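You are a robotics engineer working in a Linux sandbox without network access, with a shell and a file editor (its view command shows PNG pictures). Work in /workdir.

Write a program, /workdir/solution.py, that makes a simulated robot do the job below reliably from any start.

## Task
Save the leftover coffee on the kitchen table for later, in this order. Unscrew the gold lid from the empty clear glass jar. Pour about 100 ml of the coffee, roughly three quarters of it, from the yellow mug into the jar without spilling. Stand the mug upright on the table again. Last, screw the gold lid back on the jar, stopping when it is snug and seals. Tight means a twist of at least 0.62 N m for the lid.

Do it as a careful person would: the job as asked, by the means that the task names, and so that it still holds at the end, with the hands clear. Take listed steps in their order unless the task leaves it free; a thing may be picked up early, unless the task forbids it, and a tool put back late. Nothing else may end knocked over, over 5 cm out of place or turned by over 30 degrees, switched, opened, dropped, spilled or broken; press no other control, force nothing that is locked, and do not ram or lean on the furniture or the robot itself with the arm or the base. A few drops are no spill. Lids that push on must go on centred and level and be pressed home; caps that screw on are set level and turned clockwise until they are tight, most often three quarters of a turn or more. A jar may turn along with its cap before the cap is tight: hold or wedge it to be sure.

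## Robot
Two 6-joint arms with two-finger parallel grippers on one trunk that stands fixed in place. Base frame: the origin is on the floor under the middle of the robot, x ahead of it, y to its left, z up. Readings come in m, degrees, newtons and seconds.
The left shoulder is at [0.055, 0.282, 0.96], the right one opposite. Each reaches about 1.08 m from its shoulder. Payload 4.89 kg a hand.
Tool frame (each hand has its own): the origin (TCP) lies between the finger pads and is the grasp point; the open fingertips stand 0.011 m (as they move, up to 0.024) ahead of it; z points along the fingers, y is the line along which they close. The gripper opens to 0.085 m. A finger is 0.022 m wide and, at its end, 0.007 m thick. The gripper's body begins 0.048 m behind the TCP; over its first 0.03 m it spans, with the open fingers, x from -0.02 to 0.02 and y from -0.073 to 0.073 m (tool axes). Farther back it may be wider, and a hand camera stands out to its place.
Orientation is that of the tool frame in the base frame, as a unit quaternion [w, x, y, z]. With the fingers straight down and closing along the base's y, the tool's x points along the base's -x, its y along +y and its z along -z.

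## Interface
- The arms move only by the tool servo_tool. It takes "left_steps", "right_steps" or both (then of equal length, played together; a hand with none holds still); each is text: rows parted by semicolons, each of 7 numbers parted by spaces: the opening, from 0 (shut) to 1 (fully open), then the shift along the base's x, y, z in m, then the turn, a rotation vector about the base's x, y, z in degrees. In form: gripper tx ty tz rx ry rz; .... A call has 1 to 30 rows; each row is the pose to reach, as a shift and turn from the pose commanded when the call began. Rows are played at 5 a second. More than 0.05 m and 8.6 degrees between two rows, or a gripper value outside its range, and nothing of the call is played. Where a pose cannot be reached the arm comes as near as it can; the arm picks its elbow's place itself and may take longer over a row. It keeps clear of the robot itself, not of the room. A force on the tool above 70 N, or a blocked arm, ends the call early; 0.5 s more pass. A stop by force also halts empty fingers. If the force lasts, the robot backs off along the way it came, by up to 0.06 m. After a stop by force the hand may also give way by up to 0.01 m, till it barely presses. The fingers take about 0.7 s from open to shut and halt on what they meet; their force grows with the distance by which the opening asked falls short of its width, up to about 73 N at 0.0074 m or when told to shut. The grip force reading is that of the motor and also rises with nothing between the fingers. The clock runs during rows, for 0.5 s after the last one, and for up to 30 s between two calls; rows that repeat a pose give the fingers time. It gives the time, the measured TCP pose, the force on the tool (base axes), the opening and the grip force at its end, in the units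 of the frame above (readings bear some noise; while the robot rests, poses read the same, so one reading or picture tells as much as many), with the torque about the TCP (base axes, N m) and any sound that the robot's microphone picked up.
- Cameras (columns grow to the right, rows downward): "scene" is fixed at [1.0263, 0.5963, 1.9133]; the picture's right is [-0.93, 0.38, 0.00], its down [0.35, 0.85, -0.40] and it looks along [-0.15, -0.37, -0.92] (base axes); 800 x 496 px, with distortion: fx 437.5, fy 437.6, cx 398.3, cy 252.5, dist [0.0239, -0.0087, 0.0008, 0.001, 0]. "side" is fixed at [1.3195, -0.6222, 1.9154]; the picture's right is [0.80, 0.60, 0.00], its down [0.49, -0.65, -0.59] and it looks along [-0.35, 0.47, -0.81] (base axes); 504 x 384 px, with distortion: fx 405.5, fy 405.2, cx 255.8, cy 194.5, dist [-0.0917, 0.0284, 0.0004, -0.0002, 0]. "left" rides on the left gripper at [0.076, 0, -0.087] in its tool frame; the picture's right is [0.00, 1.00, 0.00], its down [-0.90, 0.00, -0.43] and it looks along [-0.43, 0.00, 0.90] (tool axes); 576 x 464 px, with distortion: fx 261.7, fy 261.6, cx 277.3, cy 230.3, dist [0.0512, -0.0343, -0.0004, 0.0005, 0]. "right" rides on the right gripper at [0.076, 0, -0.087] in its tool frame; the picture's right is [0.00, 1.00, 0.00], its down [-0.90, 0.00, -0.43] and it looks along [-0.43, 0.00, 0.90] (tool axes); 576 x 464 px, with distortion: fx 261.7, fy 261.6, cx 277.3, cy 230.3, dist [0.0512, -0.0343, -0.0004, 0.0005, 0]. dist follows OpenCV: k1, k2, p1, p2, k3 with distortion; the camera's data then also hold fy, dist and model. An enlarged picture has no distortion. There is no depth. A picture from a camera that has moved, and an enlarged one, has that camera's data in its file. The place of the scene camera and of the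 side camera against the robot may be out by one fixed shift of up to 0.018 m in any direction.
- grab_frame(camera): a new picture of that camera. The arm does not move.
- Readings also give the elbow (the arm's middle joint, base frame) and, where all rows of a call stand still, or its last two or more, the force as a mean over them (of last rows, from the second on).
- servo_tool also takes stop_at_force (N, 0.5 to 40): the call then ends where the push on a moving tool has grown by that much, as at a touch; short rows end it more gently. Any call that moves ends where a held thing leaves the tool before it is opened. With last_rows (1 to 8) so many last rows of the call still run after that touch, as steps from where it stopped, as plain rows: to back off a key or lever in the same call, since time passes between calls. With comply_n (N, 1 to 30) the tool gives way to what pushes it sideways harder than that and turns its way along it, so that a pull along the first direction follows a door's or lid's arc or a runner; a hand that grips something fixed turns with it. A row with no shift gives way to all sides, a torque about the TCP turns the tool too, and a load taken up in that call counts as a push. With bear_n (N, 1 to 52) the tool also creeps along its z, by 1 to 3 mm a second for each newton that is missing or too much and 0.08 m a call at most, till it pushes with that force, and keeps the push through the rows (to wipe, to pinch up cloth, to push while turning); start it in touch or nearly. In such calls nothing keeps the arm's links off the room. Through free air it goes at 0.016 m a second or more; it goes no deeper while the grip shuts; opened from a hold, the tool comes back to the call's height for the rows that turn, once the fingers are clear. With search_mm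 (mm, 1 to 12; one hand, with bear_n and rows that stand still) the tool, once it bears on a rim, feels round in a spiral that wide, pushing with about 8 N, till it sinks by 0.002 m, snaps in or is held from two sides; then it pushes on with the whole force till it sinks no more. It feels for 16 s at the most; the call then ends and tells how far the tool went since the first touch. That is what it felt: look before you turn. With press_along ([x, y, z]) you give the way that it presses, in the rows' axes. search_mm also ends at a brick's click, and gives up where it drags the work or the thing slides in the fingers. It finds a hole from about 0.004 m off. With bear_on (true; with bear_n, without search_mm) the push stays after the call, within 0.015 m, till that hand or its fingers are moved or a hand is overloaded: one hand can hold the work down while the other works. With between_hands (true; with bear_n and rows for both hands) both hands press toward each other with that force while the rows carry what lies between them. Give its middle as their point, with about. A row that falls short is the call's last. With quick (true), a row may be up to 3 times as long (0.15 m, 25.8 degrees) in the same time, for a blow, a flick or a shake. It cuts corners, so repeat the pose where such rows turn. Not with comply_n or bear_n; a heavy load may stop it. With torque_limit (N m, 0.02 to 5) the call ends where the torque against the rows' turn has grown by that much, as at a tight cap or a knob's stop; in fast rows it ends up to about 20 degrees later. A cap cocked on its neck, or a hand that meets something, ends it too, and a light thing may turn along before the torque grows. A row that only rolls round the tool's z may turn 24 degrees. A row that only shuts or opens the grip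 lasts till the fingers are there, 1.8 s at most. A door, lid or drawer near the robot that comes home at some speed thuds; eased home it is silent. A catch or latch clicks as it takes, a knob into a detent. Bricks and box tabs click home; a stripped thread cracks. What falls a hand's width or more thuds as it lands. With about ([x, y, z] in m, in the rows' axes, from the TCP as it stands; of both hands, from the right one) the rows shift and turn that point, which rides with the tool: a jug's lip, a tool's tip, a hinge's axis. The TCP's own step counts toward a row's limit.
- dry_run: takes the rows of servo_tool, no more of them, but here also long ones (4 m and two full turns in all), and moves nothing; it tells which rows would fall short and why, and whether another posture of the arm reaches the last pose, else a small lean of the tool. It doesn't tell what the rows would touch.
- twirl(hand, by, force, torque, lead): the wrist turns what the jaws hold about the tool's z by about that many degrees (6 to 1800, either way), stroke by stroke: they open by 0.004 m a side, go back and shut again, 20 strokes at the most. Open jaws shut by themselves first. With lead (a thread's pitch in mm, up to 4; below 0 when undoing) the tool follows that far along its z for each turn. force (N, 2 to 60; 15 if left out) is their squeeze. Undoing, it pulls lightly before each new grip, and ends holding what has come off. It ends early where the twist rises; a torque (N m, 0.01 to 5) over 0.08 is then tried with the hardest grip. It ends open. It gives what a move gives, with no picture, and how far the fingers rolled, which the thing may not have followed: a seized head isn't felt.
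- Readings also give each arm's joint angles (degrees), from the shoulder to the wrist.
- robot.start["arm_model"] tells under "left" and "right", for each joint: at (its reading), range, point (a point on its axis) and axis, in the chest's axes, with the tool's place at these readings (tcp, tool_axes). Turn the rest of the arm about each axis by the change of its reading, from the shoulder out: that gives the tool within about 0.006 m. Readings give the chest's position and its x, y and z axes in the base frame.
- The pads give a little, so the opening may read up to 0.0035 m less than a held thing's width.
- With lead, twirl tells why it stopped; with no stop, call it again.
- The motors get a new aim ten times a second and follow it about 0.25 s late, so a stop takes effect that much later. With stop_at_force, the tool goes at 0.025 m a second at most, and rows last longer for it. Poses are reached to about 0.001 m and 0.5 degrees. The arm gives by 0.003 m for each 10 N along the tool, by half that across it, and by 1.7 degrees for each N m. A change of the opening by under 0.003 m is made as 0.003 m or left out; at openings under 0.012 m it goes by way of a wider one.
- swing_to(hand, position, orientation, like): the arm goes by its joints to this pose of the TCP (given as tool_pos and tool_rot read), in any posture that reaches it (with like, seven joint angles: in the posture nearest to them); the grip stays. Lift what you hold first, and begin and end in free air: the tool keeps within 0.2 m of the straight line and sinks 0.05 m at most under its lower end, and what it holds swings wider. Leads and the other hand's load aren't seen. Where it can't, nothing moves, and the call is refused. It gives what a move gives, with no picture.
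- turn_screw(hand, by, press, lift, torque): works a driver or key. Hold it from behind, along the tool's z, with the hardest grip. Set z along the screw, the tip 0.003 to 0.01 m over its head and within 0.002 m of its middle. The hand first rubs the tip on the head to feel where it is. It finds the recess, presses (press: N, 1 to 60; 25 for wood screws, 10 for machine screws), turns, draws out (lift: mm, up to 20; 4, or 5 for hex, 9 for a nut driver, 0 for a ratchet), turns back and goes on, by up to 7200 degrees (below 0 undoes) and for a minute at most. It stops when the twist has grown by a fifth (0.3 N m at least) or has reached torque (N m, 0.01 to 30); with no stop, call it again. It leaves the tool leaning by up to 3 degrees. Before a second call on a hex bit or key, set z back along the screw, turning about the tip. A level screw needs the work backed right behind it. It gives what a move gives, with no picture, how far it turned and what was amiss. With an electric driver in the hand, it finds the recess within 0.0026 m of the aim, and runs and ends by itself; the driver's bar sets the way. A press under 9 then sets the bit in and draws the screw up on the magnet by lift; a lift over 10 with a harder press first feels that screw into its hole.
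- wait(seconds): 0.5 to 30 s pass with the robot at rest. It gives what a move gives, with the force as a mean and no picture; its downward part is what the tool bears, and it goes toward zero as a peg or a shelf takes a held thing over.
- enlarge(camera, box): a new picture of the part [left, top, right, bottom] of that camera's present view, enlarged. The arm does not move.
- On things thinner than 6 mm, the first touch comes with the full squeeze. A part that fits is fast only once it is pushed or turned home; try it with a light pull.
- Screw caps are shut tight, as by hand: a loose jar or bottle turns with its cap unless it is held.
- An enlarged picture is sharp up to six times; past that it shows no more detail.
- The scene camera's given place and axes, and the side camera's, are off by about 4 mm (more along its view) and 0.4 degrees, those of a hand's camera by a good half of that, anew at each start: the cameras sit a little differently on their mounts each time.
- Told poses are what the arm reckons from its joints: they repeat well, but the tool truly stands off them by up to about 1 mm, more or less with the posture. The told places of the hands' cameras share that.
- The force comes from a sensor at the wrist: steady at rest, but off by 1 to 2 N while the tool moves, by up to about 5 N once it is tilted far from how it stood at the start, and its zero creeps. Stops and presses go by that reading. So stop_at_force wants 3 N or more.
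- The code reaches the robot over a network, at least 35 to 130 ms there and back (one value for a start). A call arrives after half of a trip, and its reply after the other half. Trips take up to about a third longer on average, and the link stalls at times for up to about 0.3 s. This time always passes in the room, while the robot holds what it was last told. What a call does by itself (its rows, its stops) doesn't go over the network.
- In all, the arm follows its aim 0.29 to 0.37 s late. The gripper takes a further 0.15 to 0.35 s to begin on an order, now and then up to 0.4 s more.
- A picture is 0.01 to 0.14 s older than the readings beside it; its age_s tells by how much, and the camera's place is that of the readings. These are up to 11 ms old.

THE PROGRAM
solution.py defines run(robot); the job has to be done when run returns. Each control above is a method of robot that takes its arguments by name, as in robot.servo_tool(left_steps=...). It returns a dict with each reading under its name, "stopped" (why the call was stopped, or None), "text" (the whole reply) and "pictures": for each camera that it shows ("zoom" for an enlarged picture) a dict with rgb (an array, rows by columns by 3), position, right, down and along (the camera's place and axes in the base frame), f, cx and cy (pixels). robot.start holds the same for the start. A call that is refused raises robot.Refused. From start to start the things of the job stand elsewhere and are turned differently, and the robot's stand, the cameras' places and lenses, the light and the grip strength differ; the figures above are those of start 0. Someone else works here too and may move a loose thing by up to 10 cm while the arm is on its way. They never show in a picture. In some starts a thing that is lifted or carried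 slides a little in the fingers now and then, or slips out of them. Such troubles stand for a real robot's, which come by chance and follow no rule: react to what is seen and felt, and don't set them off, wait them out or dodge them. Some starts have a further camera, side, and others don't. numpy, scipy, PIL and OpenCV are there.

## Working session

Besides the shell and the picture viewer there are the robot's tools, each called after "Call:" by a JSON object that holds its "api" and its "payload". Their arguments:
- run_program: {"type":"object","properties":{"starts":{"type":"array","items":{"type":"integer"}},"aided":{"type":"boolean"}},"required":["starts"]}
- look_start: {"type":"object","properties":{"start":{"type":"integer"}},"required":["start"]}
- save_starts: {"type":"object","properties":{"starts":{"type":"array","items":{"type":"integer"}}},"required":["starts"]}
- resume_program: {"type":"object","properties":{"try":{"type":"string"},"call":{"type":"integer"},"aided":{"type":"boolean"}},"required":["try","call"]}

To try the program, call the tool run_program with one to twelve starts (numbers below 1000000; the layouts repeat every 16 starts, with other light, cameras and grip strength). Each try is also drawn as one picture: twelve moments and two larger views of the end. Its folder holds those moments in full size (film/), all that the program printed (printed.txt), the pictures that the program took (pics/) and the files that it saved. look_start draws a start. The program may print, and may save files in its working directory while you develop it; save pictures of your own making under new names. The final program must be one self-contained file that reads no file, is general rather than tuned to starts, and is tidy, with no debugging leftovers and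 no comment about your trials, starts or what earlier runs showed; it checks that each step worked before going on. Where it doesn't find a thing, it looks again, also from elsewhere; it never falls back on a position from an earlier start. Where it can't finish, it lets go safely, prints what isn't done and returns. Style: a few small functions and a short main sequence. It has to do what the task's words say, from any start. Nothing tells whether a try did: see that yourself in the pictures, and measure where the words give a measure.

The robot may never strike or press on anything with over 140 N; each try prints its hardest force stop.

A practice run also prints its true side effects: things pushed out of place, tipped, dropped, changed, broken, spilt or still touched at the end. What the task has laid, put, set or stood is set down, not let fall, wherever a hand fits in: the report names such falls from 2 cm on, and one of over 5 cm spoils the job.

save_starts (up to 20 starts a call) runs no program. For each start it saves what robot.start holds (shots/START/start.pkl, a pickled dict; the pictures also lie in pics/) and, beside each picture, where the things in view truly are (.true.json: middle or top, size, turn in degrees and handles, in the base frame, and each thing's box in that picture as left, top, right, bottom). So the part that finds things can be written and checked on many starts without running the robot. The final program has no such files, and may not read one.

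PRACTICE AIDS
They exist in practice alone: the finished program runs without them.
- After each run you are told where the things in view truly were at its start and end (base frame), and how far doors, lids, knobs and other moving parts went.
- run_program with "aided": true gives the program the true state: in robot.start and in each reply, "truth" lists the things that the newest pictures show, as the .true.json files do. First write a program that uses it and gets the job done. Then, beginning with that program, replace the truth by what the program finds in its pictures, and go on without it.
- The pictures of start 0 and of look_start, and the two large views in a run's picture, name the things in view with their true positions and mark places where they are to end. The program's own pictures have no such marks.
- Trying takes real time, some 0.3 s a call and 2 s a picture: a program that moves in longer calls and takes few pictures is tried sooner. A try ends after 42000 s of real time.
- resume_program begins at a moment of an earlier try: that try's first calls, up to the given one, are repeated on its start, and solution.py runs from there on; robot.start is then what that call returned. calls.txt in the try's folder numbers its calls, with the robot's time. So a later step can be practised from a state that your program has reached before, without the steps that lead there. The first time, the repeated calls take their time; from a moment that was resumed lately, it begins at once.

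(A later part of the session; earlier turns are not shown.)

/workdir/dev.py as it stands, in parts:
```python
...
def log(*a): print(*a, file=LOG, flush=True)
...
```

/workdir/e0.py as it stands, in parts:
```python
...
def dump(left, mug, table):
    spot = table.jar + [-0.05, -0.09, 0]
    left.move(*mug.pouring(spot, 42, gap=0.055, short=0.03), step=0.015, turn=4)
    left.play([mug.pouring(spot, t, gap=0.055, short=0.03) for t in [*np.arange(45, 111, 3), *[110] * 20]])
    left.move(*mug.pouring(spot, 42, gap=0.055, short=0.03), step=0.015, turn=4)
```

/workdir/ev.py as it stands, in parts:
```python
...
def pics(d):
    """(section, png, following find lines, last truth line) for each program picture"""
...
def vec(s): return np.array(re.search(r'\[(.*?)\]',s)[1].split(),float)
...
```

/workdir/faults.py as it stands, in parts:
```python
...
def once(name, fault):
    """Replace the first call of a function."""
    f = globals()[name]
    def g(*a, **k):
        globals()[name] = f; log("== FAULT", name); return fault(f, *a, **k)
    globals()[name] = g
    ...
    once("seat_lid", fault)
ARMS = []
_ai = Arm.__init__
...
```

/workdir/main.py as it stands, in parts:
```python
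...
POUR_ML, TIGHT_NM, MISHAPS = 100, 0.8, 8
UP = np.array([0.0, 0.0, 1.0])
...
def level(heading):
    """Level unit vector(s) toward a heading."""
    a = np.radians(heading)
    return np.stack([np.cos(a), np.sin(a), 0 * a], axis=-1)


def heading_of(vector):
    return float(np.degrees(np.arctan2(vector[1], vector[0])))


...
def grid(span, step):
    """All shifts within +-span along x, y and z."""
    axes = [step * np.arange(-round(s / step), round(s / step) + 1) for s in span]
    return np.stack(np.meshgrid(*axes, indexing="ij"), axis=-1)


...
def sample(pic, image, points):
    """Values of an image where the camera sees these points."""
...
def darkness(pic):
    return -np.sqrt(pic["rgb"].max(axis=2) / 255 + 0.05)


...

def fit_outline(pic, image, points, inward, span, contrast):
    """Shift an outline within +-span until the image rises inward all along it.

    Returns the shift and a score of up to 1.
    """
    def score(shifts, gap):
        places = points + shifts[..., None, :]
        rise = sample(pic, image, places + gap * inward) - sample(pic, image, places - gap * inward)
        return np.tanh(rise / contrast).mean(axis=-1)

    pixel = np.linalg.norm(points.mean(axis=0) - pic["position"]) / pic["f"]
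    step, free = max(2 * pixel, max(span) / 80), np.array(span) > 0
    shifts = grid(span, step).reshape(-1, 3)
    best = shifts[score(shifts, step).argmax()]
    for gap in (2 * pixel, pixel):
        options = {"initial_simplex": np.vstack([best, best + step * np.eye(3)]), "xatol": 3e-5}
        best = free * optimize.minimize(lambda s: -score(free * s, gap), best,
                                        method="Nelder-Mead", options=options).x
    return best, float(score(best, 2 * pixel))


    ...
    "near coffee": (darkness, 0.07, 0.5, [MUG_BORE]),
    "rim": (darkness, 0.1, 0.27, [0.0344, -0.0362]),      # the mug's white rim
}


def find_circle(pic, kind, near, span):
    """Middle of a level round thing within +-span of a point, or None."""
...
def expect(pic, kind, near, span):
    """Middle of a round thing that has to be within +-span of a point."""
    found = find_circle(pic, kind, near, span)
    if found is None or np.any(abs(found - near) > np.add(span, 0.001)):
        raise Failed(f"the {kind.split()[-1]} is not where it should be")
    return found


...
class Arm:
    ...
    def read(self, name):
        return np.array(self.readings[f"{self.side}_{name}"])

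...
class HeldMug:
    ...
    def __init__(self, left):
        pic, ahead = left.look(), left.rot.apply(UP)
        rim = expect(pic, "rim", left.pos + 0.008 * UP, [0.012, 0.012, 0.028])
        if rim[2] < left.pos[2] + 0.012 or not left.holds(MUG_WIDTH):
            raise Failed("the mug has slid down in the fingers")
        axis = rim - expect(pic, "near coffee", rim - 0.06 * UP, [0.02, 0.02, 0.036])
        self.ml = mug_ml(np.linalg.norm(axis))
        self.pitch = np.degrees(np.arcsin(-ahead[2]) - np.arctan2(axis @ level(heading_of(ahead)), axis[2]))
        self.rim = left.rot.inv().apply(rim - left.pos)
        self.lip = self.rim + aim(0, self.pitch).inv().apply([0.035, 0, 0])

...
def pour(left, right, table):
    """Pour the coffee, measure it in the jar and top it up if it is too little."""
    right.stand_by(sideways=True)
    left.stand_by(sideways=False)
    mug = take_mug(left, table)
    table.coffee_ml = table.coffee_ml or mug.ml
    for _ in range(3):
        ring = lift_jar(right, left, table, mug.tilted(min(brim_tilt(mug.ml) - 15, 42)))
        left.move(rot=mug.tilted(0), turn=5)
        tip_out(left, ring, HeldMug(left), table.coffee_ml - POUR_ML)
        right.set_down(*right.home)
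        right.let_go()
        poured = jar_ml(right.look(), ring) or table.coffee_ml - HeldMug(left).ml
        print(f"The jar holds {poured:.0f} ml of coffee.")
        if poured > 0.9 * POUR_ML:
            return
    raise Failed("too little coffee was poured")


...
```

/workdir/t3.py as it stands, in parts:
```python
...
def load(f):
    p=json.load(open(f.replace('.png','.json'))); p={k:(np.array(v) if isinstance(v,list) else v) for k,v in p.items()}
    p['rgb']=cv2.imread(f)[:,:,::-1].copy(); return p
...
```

View /tmp/v.png

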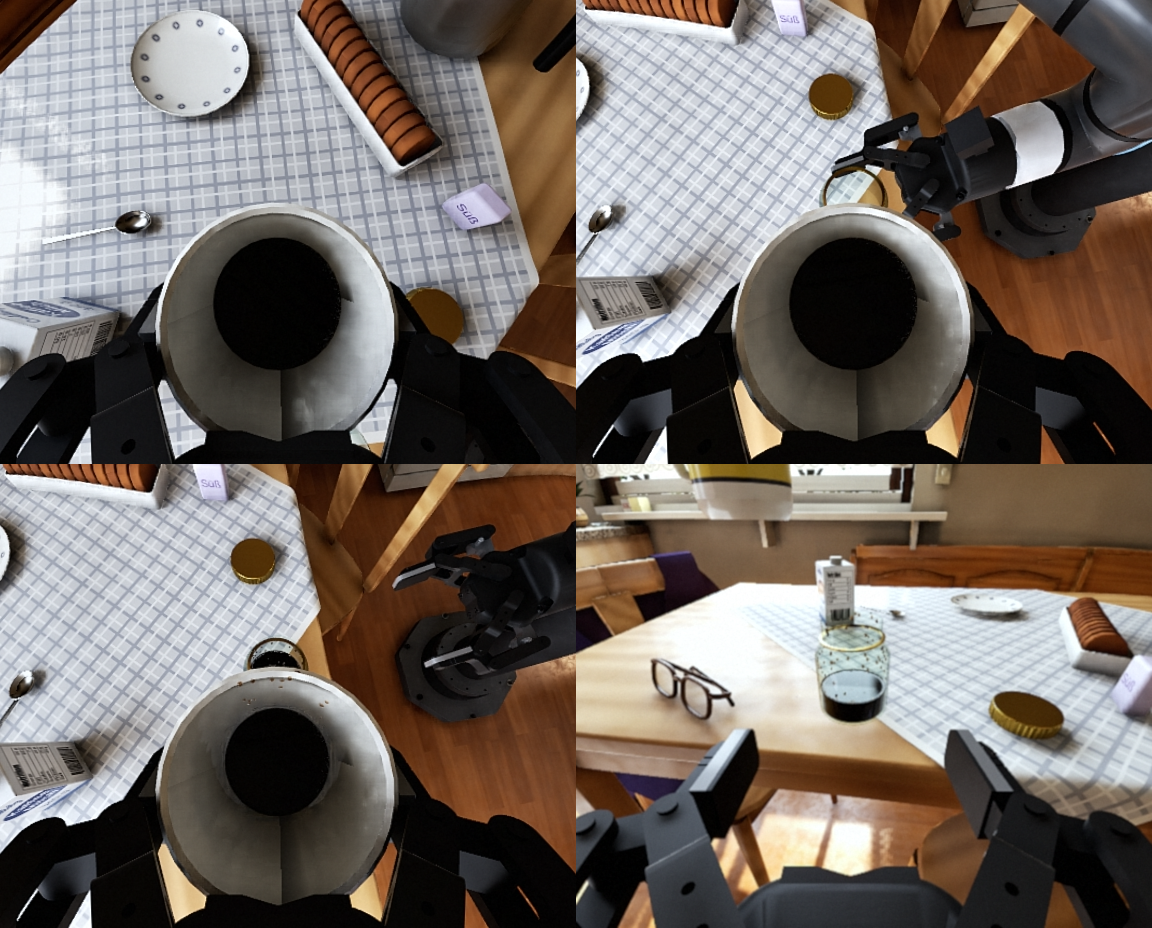

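```bash
cd /workdir && cat grid.py | head -30 && cat > rimdata.py <<'E'
from ev import *
import pickle
D=[]
for d in sorted(glob.glob('runs/02[3-6]_start*')):
    try: P=pics(d)
    except Exception as e: print(d,e); continue
    for p in P:
        if p['png'].endswith('left.png') and any('circle rim' in f for f in p['finds']) and 'mug' in p['T']:
            held=any('coffee' in f for f in p['finds'])
            D.append(dict(d=d[5:],png=p['png'],mug=p['T']['mug'],tcp=p['tcp'],held=held,finds=p['finds'],sec=p['sec']))
pickle.dump(D,open('rim.pkl','wb'))
print(len(D),sum(x['held'] for x in D))
for x in D[:8]+D[-6:]: print(x['d'],x['sec'],x['held'],x['mug'],x['tcp'],x['finds'][:2])
E
python3 rimdata.py
```

```text
import sys,json,glob,cv2,numpy as np
from base import *
def load(f):
    p=json.load(open(f.replace('.png','.json'))); p={k:(np.array(v) if isinstance(v,list) else v) for k,v in p.items()}
    p['rgb']=cv2.imread(f)[:,:,::-1].copy(); return p
if __name__=='__main__':
    d=sorted(glob.glob('runs/*'))[-1]; out=[]
    for f in sorted(glob.glob(d+'/pics/*zoom.png')):
        p=load(f); im=(255*(p['rgb']/255.)**0.55).astype(np.uint8); t=np.array([0.76,-0.02,1.0]); e=fwd(45)
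        for a in np.arange(-0.1,0.101,0.02):
            u=project(p,[t+a*e-0.04*UP,t+a*e+0.16*UP]).astype(int); cv2.line(im,tuple(u[0]),tuple(u[1]),(0,255,0) if abs(a)>1e-6 else (255,0,0),1)
        for a in np.arange(-0.04,0.161,0.02):
            u=project(p,[t-0.1*e+a*UP,t+0.1*e+a*UP]).astype(int); cv2.line(im,tuple(u[0]),tuple(u[1]),(0,255,0) if abs(a)>1e-6 else (255,0,0),1)
        out.append(im[:460])
    cv2.imwrite('pics/a.png',cv2.resize(np.hstack(out)[:,:,::-1],None,fx=1.15,fy=1.15))
169 127
023_start36 take_mug True [ 0.822 -0.008  0.929] [ 0.8317 -0.0206  0.9518] ['find_circle rim [ 0.8319 -0.0197  0.9772] 0.37', 'find_circle coffee [ 0.8318 -0.021   0.9229] 0.62']
023_start36 tip_out True [ 0.82  -0.009  0.929] [ 0.8306 -0.0213  0.952 ] ['find_circle rim [ 0.8308 -0.0202  0.978 ] 0.4', 'find_circle coffee [ 0.8295 -0.0207  0.8933] 0.33']
023_start36 tip_out True [ 0.82  -0.009  0.8  ] [0.813 0.005 0.96 ] ['find_fingers [ 2.7 -0.2 -0.8] 0.66', 'find_circle rim [ 0.8311 -0.0211  0.8467] 0.73']
023_start37 take_mug True [ 0.87  -0.008  0.929] [ 0.88   -0.0202  0.9522] ['find_circle rim [ 0.8795 -0.0188  0.9787] 0.36', 'find_circle coffee [ 0.8792 -0.0197  0.924 ] 0.75']
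023_start37 tip_out True [ 0.87  -0.01   0.927] [ 0.8802 -0.0223  0.9499] ['find_circle rim [ 0.8799 -0.0208  0.9766] 0.4', 'find_circle coffee [ 0.8791 -0.0212  0.8905] 0.46']
023_start37 tip_out True [ 0.87  -0.009  0.8  ] [0.8616 0.0047 0.9604] ['find_fingers [ 0.8 -1.6 -0.7] 0.66', 'find_circle rim [ 0.8808 -0.0198  0.8483] 0.7']
023_start38 take_mug True [ 0.921 -0.008  0.93 ] [ 0.9317 -0.0206  0.9523] ['find_circle rim [ 0.9315 -0.0196  0.9788] 0.43', 'find_circle coffee [ 0.9312 -0.0202  0.9239] 0.78']
023_start38 tip_out True [ 0.92  -0.01   0.927] [ 0.9311 -0.0208  0.9506] ['find_circle rim [ 0.9309 -0.0191  0.9764] 0.4', 'find_circle coffee [ 0.9318 -0.0214  0.8912] 0.52']
026_start57 take_mug True [ 0.821 -0.008  0.93 ] [ 0.8311 -0.0203  0.9529] ['find_circle rim [ 0.8311 -0.02    0.9796] 0.44', 'find_circle near coffee [ 0.8309 -0.0208  0.9244] 0.99']
026_start57 take_mug False [ 0.79  -0.098  0.8  ] [ 0.7885 -0.0949  0.8837] ['find_fingers [-0.4  1.7 -2.5] 0.71', 'find_circle rim [ 0.8024 -0.1115  0.8484] 0.56']
026_start57 take_mug True [ 0.791 -0.098  0.929] [ 0.8008 -0.1099  0.9524] ['find_circle rim [ 0.8022 -0.1103  0.9782] 0.42', 'find_circle near coffee [ 0.8019 -0.1116  0.923 ] 0.99']
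026_start57 hold_jar True [0.711 0.195 0.971] [0.7093 0.1792 0.9944] ['find_circle rim [0.7091 0.1781 1.0201] 0.42', 'find_circle near coffee [0.7082 0.1781 0.9637] 0.99']
026_start57 tip_out True [0.711 0.195 0.971] [0.5333 0.0634 0.8411] ['find_circle rim [0.7088 0.1779 1.0202] 0.44', 'find_circle near coffee [0.708  0.1788 0.931 ] 0.97']
026_start57 tip_out False [ 0.79  -0.098  0.8  ] [ 0.7832 -0.0847  0.9657] ['find_fingers [-0.1  2.1 -2.7] 0.65', 'find_circle rim [ 0.8025 -0.111   0.847 ] 0.6']
```

```bash
cd /workdir && cat > rimprof.py <<'E'
from ev import *
import pickle,cv2
D=[x for x in pickle.load(open('rim.pkl','rb')) if x['held'] and x['finds'][0].count('[') and x['d'][:3] in('025','026')]
rs=np.arange(0.028,0.041,0.0001); an=np.arange(0,360,2.)
tiles=[]
for x in D[::4][:14]:
    pic=load(x['png']); c=vec(x['finds'][0])
    if abs(c[2]-x['mug'][2]-0.049)>0.003: continue
    h=M.heading_of(-pic['down'])
    pts=c+rs[:,None,None]*M.level(an+h)[None]
    tiles.append(np.stack([M.sample(pic,pic['rgb'][...,k].astype(float),pts) for k in range(3)],-1))
    tiles[-1][[45,64,82],::6]=[255,0,0]
tiles=tiles[:12]
im=np.vstack([np.hstack(tiles[i:i+4]) for i in range(0,12,4)]).astype(np.uint8)
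cv2.imwrite('/tmp/v.png',cv2.resize(im[...,::-1],None,fx=1.6,fy=1.6))
E
python3 rimprof.py
```

```text
(no output)
```

View /tmp/v.png

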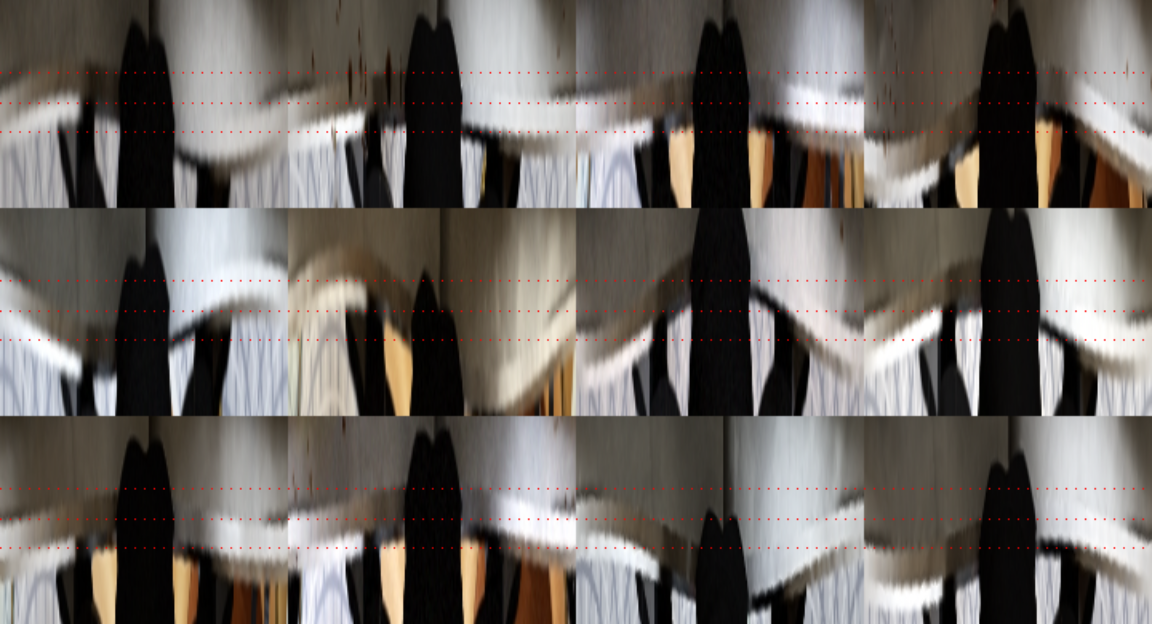

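```bash
cd /workdir && cat > rimfit.py <<'E'
from ev import *
import pickle,cv2
from scipy import optimize
from main import sample,grid,level,darkness
D=[x for x in pickle.load(open('rim.pkl','rb')) if x['held'] and x['finds'][0].count('[')]
def fit2(pic,image,points,inward,span,contrast,signed):
    def score(shifts,gap):
        places=points+shifts[...,None,:]
        rise=sample(pic,image,places+gap*inward)-sample(pic,image,places-gap*inward)
        t=np.tanh(rise/contrast)
        return (t if signed else abs(t)).mean(axis=-1)
    pixel=np.linalg.norm(points.mean(axis=0)-pic["position"])/pic["f"]
    step,free=max(2*pixel,max(span)/80),np.array(span)>0
    shifts=grid(span,step).reshape(-1,3)
    sc=np.concatenate([score(s,step) for s in np.array_split(shifts,20)]); best=shifts[sc.argmax()]
    far=abs(shifts[:,2]-best[2])>0.004; marg=sc.max()-sc[far].max()
    for gap in (2*pixel,pixel):
        options={"initial_simplex":np.vstack([best,best+step*np.eye(3)]),"xatol":3e-5}
        best=free*optimize.minimize(lambda s:-score(free*s,gap),best,method="Nelder-Mead",options=options).x
    return best,float(score(best,2*pixel)),marg
V={'cur':([0.0344,-0.0362],0.1,1),'outer':([-0.0362],0.1,1),'outer.05':([-0.0362],0.05,1),'abs':([0.0362],0.1,0),'abs.2':([0.0362],0.2,0),'abs2':([0.0344,0.0362],0.1,0)}
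def job(x):
    pic=load(x['png']); c=vec(x['finds'][0]); c[2]=x['mug'][2]+0.049
    out=level(np.arange(0,360,7.5)); R=[]
    for k,(radii,con,sg) in V.items():
        near=c+[0,0,-0.018]
        pts=near+np.vstack([abs(r)*out for r in radii]); inw=np.vstack([-np.sign(r)*out for r in radii])
        s,sc,m=fit2(pic,darkness(pic),pts,inw,[0.008,0.008,0.028],con,sg)
        R.append([*(1e3*(near+s-c)),sc,m])
    return R
if __name__=='__main__':
    with Pool(4) as p: R=np.array(p.map(job,D))
    pickle.dump(R,open('rimR.pkl','wb'))
    np.set_printoptions(precision=2,suppress=True,linewidth=200)
    for i,k in enumerate(V):
        z=R[:,i,2]; med=np.median(z); bad=abs(z-med)>2.5
        print(k.ljust(9),'median',round(med,2),'std ok',z[~bad].std().round(2),'bad',bad.sum(),np.sort(z[bad])[:12],'score',np.percentile(R[:,i,3],[0,5,50]),'margin',np.percentile(R[~bad,i,4],[0,5,50]))
E
nproc; time python3 rimfit.py
```

```text
2
cur       median -0.31 std ok 1.14 bad 53 [-55.01 -46.75 -46.18 -45.8  -45.5  -44.08 -40.78 -39.86 -38.61 -34.89 -32.13 -29.91] score [-0.   -0.    0.41] margin [0.   0.01 0.09]
outer     median -0.62 std ok 1.2 bad 57 [-82.28 -56.33 -52.31 -49.23 -47.93 -39.62 -38.84 -38.65 -30.83 -26.59 -22.31 -21.66] score [-0.03 -0.    0.43] margin [0.01 0.02 0.09]
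outer.05  median -0.49 std ok 1.22 bad 55 [-56.33 -52.31 -47.93 -42.27 -39.62 -38.84 -38.65 -30.83 -26.59 -22.31 -21.66 -17.89] score [-0.  -0.   0.5] margin [0.   0.02 0.1 ]
abs       median -1.42 std ok 1.2 bad 49 [-156.72  -66.74  -56.27  -40.09  -35.16  -31.79  -30.79  -30.22  -27.2   -25.63  -17.19  -12.02] score [0.   0.   0.74] margin [0.01 0.04 0.09]
abs.2     median -1.56 std ok 1.15 bad 52 [-157.01  -74.7   -56.27  -40.09  -35.16  -31.79  -30.79  -30.22  -27.2   -26.1   -25.63  -12.02] score [0.   0.   0.62] margin [0.05 0.07 0.11]
abs2      median 1.38 std ok 1.32 bad 50 [-90.55 -60.   -54.35 -44.26 -30.63 -29.35 -28.37 -26.72 -24.09 -23.24 -18.28 -18.21] score [0.   0.   0.67] margin [0.01 0.03 0.06]
real	1m41.423s
user	2m39.374s
sys	0m40.755s
```

```bash
cd /workdir && cat > rimshow.py <<'E'
from rimfit import *
R=pickle.load(open('rimR.pkl','rb'))
np.set_printoptions(precision=2,suppress=True,linewidth=200)
ok=np.array([x['mug'][2]>0.85 for x in D])
print(ok.sum())
for x,r in zip(D,R):
    if x['mug'][2]>0.85 and (abs(r[:,2])>3).any(): print(x['d'],x['png'][-12:],x['sec'],x['mug'][2],r[:,2].round(0),r[:,3])
E
python3 rimshow.py | cut -c1-170
```

```text
104
023_start36 075_left.png take_mug 0.929 [2. 2. 1. 0. 0. 3.] [0.4  0.4  0.53 0.74 0.62 0.66]
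023_start36 102_left.png tip_out 0.929 [ 2.  2.  2.  1. -0.  3.] [0.39 0.43 0.52 0.74 0.63 0.69]
023_start37 096_left.png tip_out 0.927 [ 1. -1. -0. -1. -1.  3.] [0.41 0.53 0.57 0.78 0.66 0.67]
023_start40 074_left.png take_mug 0.93 [-0. -1. -1. -3. -3.  2.] [0.44 0.51 0.6  0.7  0.58 0.67]
023_start41 069_left.png take_mug 0.929 [-2. -2. -3. -3. -3. -1.] [0.42 0.4  0.48 0.76 0.65 0.68]
023_start41 096_left.png tip_out 0.928 [-2. -3. -3. -3. -3. -0.] [0.41 0.4  0.48 0.76 0.65 0.68]
023_start43 074_left.png take_mug 0.93 [-4. -4. -5. -6. -5. -2.] [0.42 0.42 0.53 0.72 0.62 0.69]
023_start43 101_left.png tip_out 0.927 [-4. -4. -6. -6. -6. -3.] [0.43 0.4  0.49 0.75 0.62 0.67]
023_start44 075_left.png take_mug 0.93 [-4. -4. -5. -6. -6. -3.] [0.48 0.5  0.57 0.74 0.61 0.65]
023_start44 101_left.png tip_out 0.927 [-4. -4. -4. -5. -6. -3.] [0.49 0.5  0.59 0.73 0.62 0.66]
023_start45 077_left.png take_mug 0.929 [2. 2. 2. 1. 0. 4.] [0.38 0.43 0.49 0.72 0.61 0.67]
023_start45 103_left.png tip_out 0.927 [2. 2. 2. 1. 1. 5.] [0.35 0.35 0.38 0.74 0.62 0.63]
023_start46 075_left.png take_mug 0.929 [-2. -3. -3. -3. -5. -1.] [0.4  0.5  0.52 0.73 0.59 0.65]
023_start46 101_left.png tip_out 0.928 [-2. -2. -2. -4. -5. -1.] [0.41 0.48 0.5  0.71 0.6  0.65]
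023_start47 104_left.png tip_out 0.928 [-2. -3. -3. -3. -3. -0.] [0.47 0.5  0.58 0.75 0.64 0.69]
024_start1001 075_left.png take_mug 0.929 [-2. -3. -3. -5. -3. -0.] [0.46 0.5  0.59 0.73 0.63 0.68]
024_start1001 102_left.png tip_out 0.928 [-2. -3. -3. -3. -3. -0.] [0.47 0.51 0.6  0.75 0.64 0.68]
024_start2018 074_left.png take_mug 0.929 [-6. -7. -7. -7. -8. -4.] [0.41 0.49 0.53 0.77 0.64 0.68]
024_start2018 100_left.png tip_out 0.93 [-5. -6. -7. -6. -7. -3.] [0.47 0.44 0.51 0.78 0.64 0.68]
024_start3011 069_left.png take_mug 0.929 [-2. -2. -2. -4. -4. -1.] [0.42 0.43 0.49 0.74 0.63 0.68]
024_start3011 096_left.png tip_out 0.927 [-2. -2. -3. -4. -3.  0.] [0.43 0.44 0.6  0.72 0.66 0.66]
024_start31415 101_left.png tip_out 0.928 [-2. -2. -2. -3. -4. -0.] [0.44 0.42 0.5  0.75 0.65 0.69]
024_start40004 074_left.png take_mug 0.93 [-5. -5. -5. -7. -7. -5.] [0.44 0.42 0.49 0.75 0.63 0.66]
024_start40004 100_left.png tip_out 0.927 [-5. -5. -6. -6. -6. -4.] [0.4  0.4  0.51 0.74 0.64 0.66]
024_start98765 134_left.png tip_out 0.923 [ -0.  -1.   0.  -2.  -2. -12.] [0.45 0.4  0.53 0.75 0.59 0.69]
025_start4242 092_left.png hold_jar 0.969 [ 1.  4.  4. -0. -0.  2.] [0.41 0.45 0.52 0.74 0.6  0.65]
025_start4242 116_left.png hold_jar 0.968 [ 2.  4.  3. -1. -0.  3.] [0.4  0.48 0.56 0.75 0.6  0.68]
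025_start4242 127_left.png tip_out 0.968 [3. 5. 6. 0. 2. 5.] [0.42 0.47 0.51 0.73 0.57 0.61]
025_start51 112_left.png hold_jar 0.972 [1. 1. 4. 0. 0. 2.] [0.43 0.36 0.49 0.72 0.59 0.66]
025_start53 091_left.png hold_jar 0.972 [-4. -4. -4. -1. -1. -1.] [0.31 0.31 0.32 0.76 0.6  0.67]
025_start53 102_left.png tip_out 0.972 [-4.  1. -0. -1. -1. -1.] [0.3  0.39 0.39 0.75 0.54 0.67]
025_start55 083_left.png take_mug 0.93 [5. 5. 5. 4. 4. 6.] [0.39 0.37 0.51 0.74 0.64 0.65]
025_start55 097_left.png hold_jar 0.973 [4. 3. 4. 3. 3. 3.] [0.4  0.41 0.49 0.75 0.54 0.68]
025_start55 108_left.png tip_out 0.973 [6. 4. 4. 4. 4. 6.] [0.37 0.44 0.47 0.76 0.56 0.7 ]
025_start56 127_left.png hold_jar 0.971 [-5. -5. -2. -1. -1.  1.] [0.39 0.46 0.43 0.78 0.65 0.64]
025_start56 138_left.png tip_out 0.971 [-5. -2. -2. -2. -2. -1.] [0.39 0.47 0.45 0.76 0.65 0.67]
025_start600006 120_left.png hold_jar 0.973 [ 1.  4. -1. -0. -0.  3.] [0.44 0.42 0.51 0.78 0.66 0.7 ]
025_start62 084_left.png take_mug 0.929 [3. 3. 3. 2. 2. 4.] [0.43 0.41 0.47 0.75 0.63 0.67]
025_start62 099_left.png hold_jar 0.971 [ 2.  0. -0.  1.  1.  3.] [0.41 0.51 0.61 0.76 0.61 0.68]
025_start62 123_left.png hold_jar 0.971 [2. 2. 2. 1. 1. 4.] [0.41 0.51 0.58 0.77 0.65 0.69]
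025_start62 134_left.png tip_out 0.97 [4. 1. 1. 2. 4. 5.] [0.39 0.5  0.57 0.75 0.6  0.69]
025_start98765 128_left.png hold_jar 0.971 [ 0. -6. -1. -2. -2.  1.] [0.38 0.43 0.49 0.76 0.64 0.68]
025_start98765 138_left.png tip_out 0.971 [-1. -1. -3. -2. -2.  0.] [0.38 0.37 0.49 0.76 0.64 0.68]
026_start51 119_left.png take_mug 0.929 [ 0.  0.  0. -1. -1.  3.] [0.39 0.44 0.55 0.73 0.63 0.66]
026_start51 134_left.png hold_jar 0.97 [ 2.  3.  3. -0.  1.  3.] [0.47 0.38 0.4  0.75 0.62 0.67]
026_start52 118_left.png tip_out 0.972 [-5. -1. -2. -2. -2.  1.] [0.33 0.49 0.54 0.77 0.66 0.71]
026_start53 101_left.png hold_jar 0.972 [ 0.  1.  1. -1. -3. -1.] [0.35 0.51 0.62 0.73 0.6  0.64]
026_start54 096_left.png take_mug 0.929 [5. 5. 5. 4. 4. 7.] [0.31 0.51 0.58 0.77 0.66 0.69]
026_start54 117_left.png take_mug 0.929 [4. 5. 5. 3. 3. 6.] [0.4  0.49 0.58 0.73 0.62 0.71]
026_start54 132_left.png hold_jar 0.972 [5. 3. 3. 3. 3. 4.] [0.37 0.43 0.63 0.73 0.63 0.68]
026_start54 142_left.png tip_out 0.972 [5. 3. 2. 1. 3. 4.] [0.38 0.44 0.52 0.73 0.62 0.69]
026_start55 086_left.png take_mug 0.929 [4. 3. 4. 3. 3. 7.] [0.4  0.53 0.57 0.72 0.63 0.6 ]
026_start55 101_left.png hold_jar 0.972 [5. 4. 4. 4. 4. 4.] [0.43 0.44 0.48 0.72 0.56 0.66]
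026_start55 112_left.png tip_out 0.972 [5. 4. 4. 4. 3. 6.] [0.43 0.42 0.46 0.71 0.63 0.61]
026_start57 092_left.png take_mug 0.93 [2. 3. 3. 1. 1. 4.] [0.44 0.52 0.55 0.76 0.65 0.68]
026_start57 113_left.png take_mug 0.929 [2. 1. 1. 1. 1. 4.] [0.42 0.43 0.5  0.74 0.63 0.66]
026_start57 139_left.png tip_out 0.971 [ 2.  2. -0.  1.  1.  4.] [0.44 0.45 0.57 0.77 0.63 0.7 ]
```

```bash
cd /workdir && cat > rimshow.py <<'E'
from rimfit import *
R=pickle.load(open('rimR.pkl','rb'))
np.set_printoptions(precision=2,suppress=True,linewidth=200)
G={}
for x,r in zip(D,R):
    if x['mug'][2]>0.85: G.setdefault(x['d'],[]).append(r)
for i,k in enumerate(V):
    sp=np.array([np.ptp(np.array(g)[:,i,2]) for g in G.values() if len(g)>1]); sp2=np.array([np.ptp(np.array(g)[:,i,2]) for d,g in G.items() if d[:3]>'024'])
    A=np.vstack([np.array(g) for g in G.values()])
    print(k.ljust(9),'spread in a start: mean',sp.mean().round(2),'max',sp.max().round(1),'| v3',sp2.mean().round(2),np.sort(sp2)[-4:],'| vs cur',np.median(A[:,i,2]-A[:,0,2]).round(2),'score',np.percentile(A[:,i,3],[0,5,50]),'margin',np.percentile(A[:,i,4],[0,5,50]))
E
python3 rimshow.py
```

```text
cur       spread in a start: mean 0.94 max 5.7 | v3 1.63 [2.45 3.69 4.54 5.71] | vs cur 0.0 score [0.3  0.35 0.42] margin [0.   0.01 0.09]
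outer     spread in a start: mean 1.49 max 5.4 | v3 2.68 [4.32 4.92 4.97 5.37] | vs cur -0.23 score [0.31 0.36 0.45] margin [0.01 0.01 0.08]
outer.05  spread in a start: mean 1.49 max 4.8 | v3 2.68 [3.56 3.61 4.67 4.79] | vs cur -0.46 score [0.32 0.42 0.51] margin [0.   0.02 0.09]
abs       spread in a start: mean 0.84 max 2.9 | v3 1.11 [1.55 1.6  1.79 2.92] | vs cur -1.32 score [0.7  0.71 0.75] margin [0.01 0.05 0.09]
abs.2     spread in a start: mean 0.88 max 2.7 | v3 1.24 [2.09 2.5  2.58 2.68] | vs cur -1.28 score [0.52 0.56 0.63] margin [0.05 0.08 0.11]
abs2      spread in a start: mean 1.48 max 13.7 | v3 1.94 [2.76 2.86 3.12 3.17] | vs cur 1.55 score [0.6  0.64 0.68] margin [0.01 0.03 0.06]
```

```bash
cd /workdir && python3 - <<'E'
s=open('main.py').read()
def rep(a,b):
    global s
    assert s.count(a)==1,(s.count(a),a); s=s.replace(a,b)
rep('''def fit_outline(pic, image, points, inward, span, contrast):
    """Shift an outline within +-span until the image rises inward all along it.
''','''def fit_outline(pic, image, points, inward, span, contrast, or_falls=False):
    """Shift an outline within +-span until the image rises inward (or falls) all along it.
''')
rep("        return np.tanh(rise / contrast).mean(axis=-1)\n","        return np.tanh((abs(rise) if or_falls else rise) / contrast).mean(axis=-1)\n")
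rep('''    "rim": (darkness, 0.1, 0.27, [0.0344, -0.0362]),      # the mug's white rim
''','''    "rim": (darkness, 0.1, 0.27, [0.0344, -0.0362]),      # the mug's white rim
    "held rim": (darkness, 0.2, 0.45, [0.0357]),          # from close by it is part lit, part shaded
''')
rep("points, inward, span, contrast)\n    return near","points, inward, span, contrast, kind == \"held rim\")\n    return near")
rep('''        rim = expect(pic, "rim", left.pos + 0.008 * UP''','''        rim = expect(pic, "held rim", left.pos + 0.008 * UP''')
rep('''    for _ in range(3):
        ring = lift_jar''','''    for extra_ml in (0, 5, 10):
        ring = lift_jar''')
rep("table.coffee_ml - POUR_ML)\n","table.coffee_ml - POUR_ML - extra_ml)\n")
open('main.py','w').write(s)
f=open('faults.py').read()
f=f.replace("ARMS = []",'''def weigh():
    def fz():
        r = np.array([(ARMS[0].readings.update(ARMS[0].robot.wait(seconds=0.5)), [a.read("ft_force")[2] for a in ARMS])[1] for _ in range(16)])
        return r.mean(axis=0), r.std(axis=0)
    def fault(f, *a):
        b = fz(); f(*a); c = fz(); log("WEIGH ml: mug lost, jar gained", (c[0] - b[0]) * [1, -1] / 9.81e-3, "sd", b[1], c[1])
    once("tip_out", fault)
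ARMS = []''')
open('faults.py','w').write(f)
E
cat > rimneg.py <<'E'
# the held-rim fit over the program's full span: true cases, and pictures with no held mug
from ev import *
import pickle
D=pickle.load(open('rim.pkl','rb'))
def job(x):
    pic=load(x['png']); held=x['mug'][2]>0.85
    import json
    near=pic['position']+0.105*pic['along']+0.047*pic['down'] if not held else None
    if held:
        c=vec(x['finds'][0]); near=np.array([c[0],c[1],x['mug'][2]+0.049-0.018])
    r=M.find_circle(pic,'held rim',near,[.012,.012,.028])
    return x['d'],held,S[0],1e3*S[1][2]-18,x['mug'][2]-x['tcp'][2]
if __name__=='__main__':
    X=[x for x in D if x['finds'][0].count('[') or x['mug'][2]>0.85]
    X=[x for x in X if x['d'][:3]>'024' or '4242' in x['d']]
    with Pool(2) as p: R=p.map(job,[x for x in X if x['finds'][0].count('[')])
    G={}
    for d,h,s,z,rel in R: G.setdefault(d,[]).append(f"{'H' if h else 'n'}{s:.2f}"+(f"@{z:.0f}" if h else ''))
    for d,g in G.items(): print(d,*g)
E
time python3 rimneg.py
```

```text
025_start4242 n0.43 H0.62@1 H0.60@1 H0.60@1 H0.57@3 n0.36
025_start51 n0.42 n0.43 H0.60@-1 H0.60@-0 H0.58@2 n0.38
025_start52 n0.43 H0.66@-1 H0.65@-1 H0.66@-1 H0.63@-0 n0.42
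025_start53 n0.36 H0.65@-1 H0.60@0 H0.61@-1 n0.37
025_start55 n0.44 H0.64@5 H0.63@4 H0.63@5 n0.43
025_start56 n0.47 H0.64@0 H0.65@0 H0.65@-0 n0.35
025_start600006 n0.45 H0.67@1 n0.45 H0.66@1 H0.66@1 H0.65@1 n0.38
025_start62 n0.47 H0.63@3 H0.64@2 H0.65@2 H0.63@3 n0.38
025_start98765 n0.43 H0.64@-1 n0.40 H0.64@-1 H0.64@-1 H0.64@-1 n0.40
026_start48 n0.40 H0.65@-0 n0.40 H0.65@0 H0.60@-2 H0.61@-2 n0.41
026_start51 n0.43 H0.60@-1 H0.63@1 H0.61@1 n0.36
026_start52 n0.44 H0.65@-1 H0.64@-1 H0.66@-0 n0.41
026_start53 n0.42 H0.62@-0 H0.51@0 H0.61@0 n0.40
026_start54 n0.44 H0.63@5 n0.44 H0.62@4 H0.63@5 H0.62@5 n0.38
026_start55 n0.45 H0.62@3 H0.55@5 H0.59@5 n0.34
026_start56 n0.44 H0.57@1 H0.60@-1 H0.64@0 n0.38
026_start57 n0.36 H0.58@3 n0.40 H0.63@2 H0.66@2 H0.64@2 n0.43
real	0m25.381s
user	0m40.955s
sys	0m5.366s
```

```bash
cd /workdir && cat > rimslid.py <<'E'
from ev import *
import pickle
for x in pickle.load(open('rim.pkl','rb')):
    rel=x['mug'][2]+0.049-x['tcp'][2]
    if x['mug'][2]>0.85 and x['sec']=='take_mug' and rel<0.022:
        pic=load(x['png']); r=M.find_circle(pic,'held rim',x['tcp']+[0,0,.008],[.012,.012,.028])
        print(x['d'],'true rim over TCP',round(rel*1e3),'found',r is not None and round((r[2]-x['tcp'][2])*1e3),round(S[0],2))
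E
python3 rimslid.py; grep -h Mishap runs/02[456]*/printed.txt | sort | uniq -c
cat main.py dev.py faults.py > solution.py
echo 'FAULTS = {k: "weigh()" for k in range(16)}; FAULTS[6] = "move_mug(0.04,-0.015); weigh()"; FAULTS[2] = "move_mug(-0.02,-0.09,20)"; FAULTS[14] = "move_mug(0.03,0.09,-20)"' >> solution.py; python3 -m py_compile solution.py && echo ok
```

```text
024_start4242 true rim over TCP -8 found -9 0.7
025_start600006 true rim over TCP -4 found -4 0.72
      1 Mishap: injected: jar moved.
      4 Mishap: injected: the held thing left the tool.
      2 Mishap: the jar has slid down in the fingers.
      1 Mishap: the left arm did not get there (out of reach).
      1 Mishap: the left arm did not get there (stopped in row 10 (left hand): the held thing left the tool; the commanded pose is now the measured one).
      1 Mishap: the lid does not go over the jar's neck.
      3 Mishap: the lid is no longer between the fingers.
      7 Mishap: the lid is not to be seen.
      1 Mishap: the mug has slid down in the fingers.
      5 Mishap: the right arm refused (row 1 steps farther than a row can; nothing moved).
ok
```

Call:
{"api": "run_program", "payload": {"starts": [54,53,58,49,50,62], "aided": true}}

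```text
start 54: the program ran to its end; ended at 398 s after 218 calls; force stops 0; side effects: none; picture: runs/027_start54/film.png
truly, at the start (base frame, m): empty jar middle [0.818, 0.106, 0.8], turned -179.0 degrees; mug middle [0.92, -0.008, 0.8], turned 130.0 degrees; kitchen table top [1.045, -0.075, 0.75], turned 180.0 degrees; lid middle [0.817, 0.107, 0.845], turned -179.0 degrees
truly, at the end (base frame, m): empty jar middle [0.779, 0.081, 0.8], turned -178.0 degrees; mug middle [0.964, -0.034, 0.8], turned 148.0 degrees; kitchen table top [1.045, -0.075, 0.75], turned 180.0 degrees; lid middle [0.777, 0.082, 0.845], turned -91.0 degrees; folded glasses middle [0.775, 0.26, 0.771], turned -118.0 degrees; sweetener box middle [0.815, -0.22, 0.778], turned 165.0 degrees; jug lid middle [0.954, -0.446, 0.929], turned to -0.0 degrees (shut 0.0, open 75.0); biscuit middle [0.908, -0.24, 0.778], turned 156.0 degrees
truly, parts that move: jug lid turns from 0 (shut) to 75 (open) degrees: -0 at the start, -0 to -0 on the way, -0 at the end
Mishap: the left arm did not get there (stopped in row 7 (left hand): the held thing left the tool; the commanded pose is now the measured one).
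The jar holds 100 ml of coffee.
The lid is tight at 0.86 N m.

start 53: the program ran to its end; ended at 314 s after 180 calls; force stops 0; side effects: none; picture: runs/027_start53/film.png
truly, at the start (base frame, m): empty jar middle [0.747, 0.106, 0.8], turned -83.0 degrees; mug middle [0.87, -0.008, 0.8], turned 130.0 degrees; kitchen table top [0.995, -0.075, 0.75], turned -180.0 degrees; lid middle [0.746, 0.107, 0.845], turned -83.0 degrees; folded glasses middle [0.725, 0.26, 0.771], turned -118.0 degrees
truly, at the end (base frame, m): empty jar middle [0.75, 0.108, 0.8], turned -86.0 degrees; mug middle [0.87, -0.008, 0.8], turned 131.0 degrees; kitchen table top [0.995, -0.075, 0.75], turned -180.0 degrees; lid middle [0.749, 0.109, 0.845], turned -72.0 degrees; folded glasses middle [0.725, 0.26, 0.771], turned -118.0 degrees; sweetener box middle [0.765, -0.22, 0.778], turned 165.0 degrees; jug lid middle [0.904, -0.446, 0.929], turned to -0.0 degrees (shut 0.0, open 75.0); biscuit middle [0.858, -0.239, 0.778], turned 156.0 degrees; biscuit middle [0.874, -0.246, 0.778], turned 157.0 degrees; biscuit middle [0.89, -0.252, 0.778], turned 157.0 degrees; biscuit middle [0.907, -0.259, 0.778], turned 157.0 degrees
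truly, parts that move: jug lid turns from 0 (shut) to 75 (open) degrees: -0 at the start, -0 to -0 on the way, -0 at the end
The jar holds 100 ml of coffee.
The lid is tight at 0.86 N m.

start 58: the program ran to its end; ended at 419 s after 237 calls; force stops 0; side effects: none; picture: runs/027_start58/film.png
truly, at the start (base frame, m): empty jar middle [0.873, 0.111, 0.8], turned -2.0 degrees; mug middle [0.87, -0.008, 0.8], turned 130.0 degrees; kitchen table top [0.995, -0.075, 0.75], turned 180.0 degrees; folded glasses middle [0.725, 0.26, 0.771], turned -118.0 degrees; lid middle [0.873, 0.111, 0.845], turned -2.0 degrees
truly, at the end (base frame, m): empty jar middle [0.782, 0.067, 0.8], turned 10.0 degrees; mug middle [0.869, -0.01, 0.8], turned 138.0 degrees; kitchen table top [0.995, -0.075, 0.75], turned 180.0 degrees; folded glasses middle [0.725, 0.26, 0.771], turned -118.0 degrees; sweetener box middle [0.765, -0.22, 0.778], turned 165.0 degrees; lid middle [0.783, 0.066, 0.845], turned 129.0 degrees; jug lid middle [0.904, -0.446, 0.929], turned to -0.0 degrees (shut 0.0, open 75.0); biscuit middle [0.858, -0.24, 0.778], turned 157.0 degrees; biscuit middle [0.874, -0.246, 0.778], turned 157.0 degrees; biscuit middle [0.89, -0.253, 0.778], turned 157.0 degrees; biscuit middle [0.906, -0.259, 0.778], turned 157.0 degrees
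truly, parts that move: jug lid turns from 0 (shut) to 75 (open) degrees: -0 at the start, -0 to -0 on the way, -0 at the end
Mishap: the lid is not where it should be.
The jar holds 88 ml of coffee.
The jar holds 100 ml of coffee.
The lid is tight at 0.87 N m.

start 49: the program ran to its end; ended at 328 s after 188 calls; force stops 0; side effects: none; picture: runs/027_start49/film.png
truly, at the start (base frame, m): empty jar middle [0.803, 0.106, 0.8], turned 178.0 degrees; mug middle [0.82, -0.008, 0.8], turned 130.0 degrees; kitchen table top [0.945, -0.075, 0.75], turned 180.0 degrees; sweetener box middle [0.715, -0.22, 0.778], turned 165.0 degrees; folded glasses middle [0.675, 0.26, 0.771], turned -118.0 degrees; biscuit middle [0.807, -0.242, 0.778], turned 158.0 degrees; lid middle [0.803, 0.106, 0.845], turned 178.0 degrees; biscuit middle [0.823, -0.249, 0.778], turned 158.0 degrees; jug lid middle [0.854, -0.446, 0.929], turned to -0.0 degrees (shut 0.0, open 75.0)
truly, at the end (base frame, m): empty jar middle [0.763, 0.098, 0.8], turned 179.0 degrees; mug middle [0.819, -0.009, 0.8], turned 130.0 degrees; kitchen table top [0.945, -0.075, 0.75], turned 180.0 degrees; folded glasses middle [0.675, 0.26, 0.771], turned -118.0 degrees; sweetener box middle [0.715, -0.22, 0.778], turned 165.0 degrees; lid middle [0.764, 0.097, 0.845], turned -82.0 degrees; jug lid middle [0.854, -0.446, 0.929], turned to -0.0 degrees (shut 0.0, open 75.0); biscuit middle [0.808, -0.24, 0.778], turned 156.0 degrees; biscuit middle [0.824, -0.246, 0.778], turned 157.0 degrees; biscuit middle [0.84, -0.253, 0.778], turned 157.0 degrees; biscuit middle [0.856, -0.259, 0.778], turned 157.0 degrees; thermal jug middle [0.837, -0.44, 0.84], turned 162.0 degrees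; biscuit middle [0.873, -0.266, 0.778], turned 157.0 degrees; biscuit middle [0.889, -0.272, 0.778], turned 157.0 degrees; biscuit middle [0.905, -0.279, 0.778], turned 157.0 degrees
truly, parts that move: jug lid turns from 0 (shut) to 75 (open) degrees: -0 at the start, -0 to -0 on the way, -0 at the end
The jar holds 98 ml of coffee.
The lid is tight at 0.84 N m.

start 50: the program ran to its end; ended at 332 s after 174 calls; force stops 0; side effects: none; picture: runs/027_start50/film.png
truly, at the start (base frame, m): empty jar middle [0.795, 0.062, 0.8], turned 179.0 degrees; mug middle [0.87, -0.058, 0.8], turned 130.0 degrees; kitchen table top [0.995, -0.125, 0.75], turned 180.0 degrees; lid middle [0.795, 0.062, 0.845], turned 179.0 degrees; folded glasses middle [0.725, 0.21, 0.771], turned -118.0 degrees
truly, at the end (base frame, m): empty jar middle [0.794, 0.058, 0.8], turned 178.0 degrees; mug middle [0.871, -0.058, 0.8], turned 129.0 degrees; kitchen table top [0.995, -0.125, 0.75], turned 180.0 degrees; folded glasses middle [0.725, 0.21, 0.771], turned -118.0 degrees; sweetener box middle [0.765, -0.27, 0.778], turned 165.0 degrees; lid middle [0.793, 0.058, 0.845], turned -78.0 degrees; biscuit middle [0.858, -0.29, 0.778], turned 156.0 degrees; biscuit middle [0.874, -0.296, 0.778], turned 156.0 degrees; jug lid middle [0.904, -0.496, 0.929], turned to -0.0 degrees (shut 0.0, open 75.0); biscuit middle [0.89, -0.303, 0.778], turned 156.0 degrees; biscuit middle [0.906, -0.309, 0.778], turned 157.0 degrees
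truly, parts that move: jug lid turns from 0 (shut) to 75 (open) degrees: -0 at the start, -0 to -0 on the way, -0 at the end
Mishap: the left arm did not get there (out of reach).
The jar holds 99 ml of coffee.
The lid is tight at 0.89 N m.

start 62: the program ran to its end; ended at 350 s after 176 calls; force stops 0; side effects: none; picture: runs/027_start62/film.png
truly, at the start (base frame, m): empty jar middle [0.75, 0.096, 0.8], turned -92.0 degrees; mug middle [0.87, -0.008, 0.8], turned 130.0 degrees; kitchen table top [0.995, -0.075, 0.75], turned 180.0 degrees; lid middle [0.749, 0.097, 0.845], turned -92.0 degrees
truly, at the end (base frame, m): empty jar middle [0.746, 0.096, 0.8], turned -90.0 degrees; mug middle [0.907, 0.084, 0.8], turned 108.0 degrees; kitchen table top [0.995, -0.075, 0.75], turned 180.0 degrees; lid middle [0.745, 0.097, 0.845], turned -54.0 degrees; folded glasses middle [0.725, 0.26, 0.771], turned -118.0 degrees; sweetener box middle [0.765, -0.22, 0.778], turned 165.0 degrees; jug lid middle [0.904, -0.446, 0.929], turned to -0.0 degrees (shut 0.0, open 75.0); biscuit middle [0.858, -0.24, 0.778], turned 156.0 degrees; biscuit middle [0.874, -0.246, 0.778], turned 157.0 degrees; biscuit middle [0.89, -0.253, 0.778], turned 157.0 degrees; biscuit middle [0.906, -0.259, 0.778], turned 157.0 degrees
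truly, parts that move: jug lid turns from 0 (shut) to 75 (open) degrees: -0 at the start, -0 to -0 on the way, -0 at the end
The jar holds 100 ml of coffee.
The lid is tight at 0.86 N m.
```

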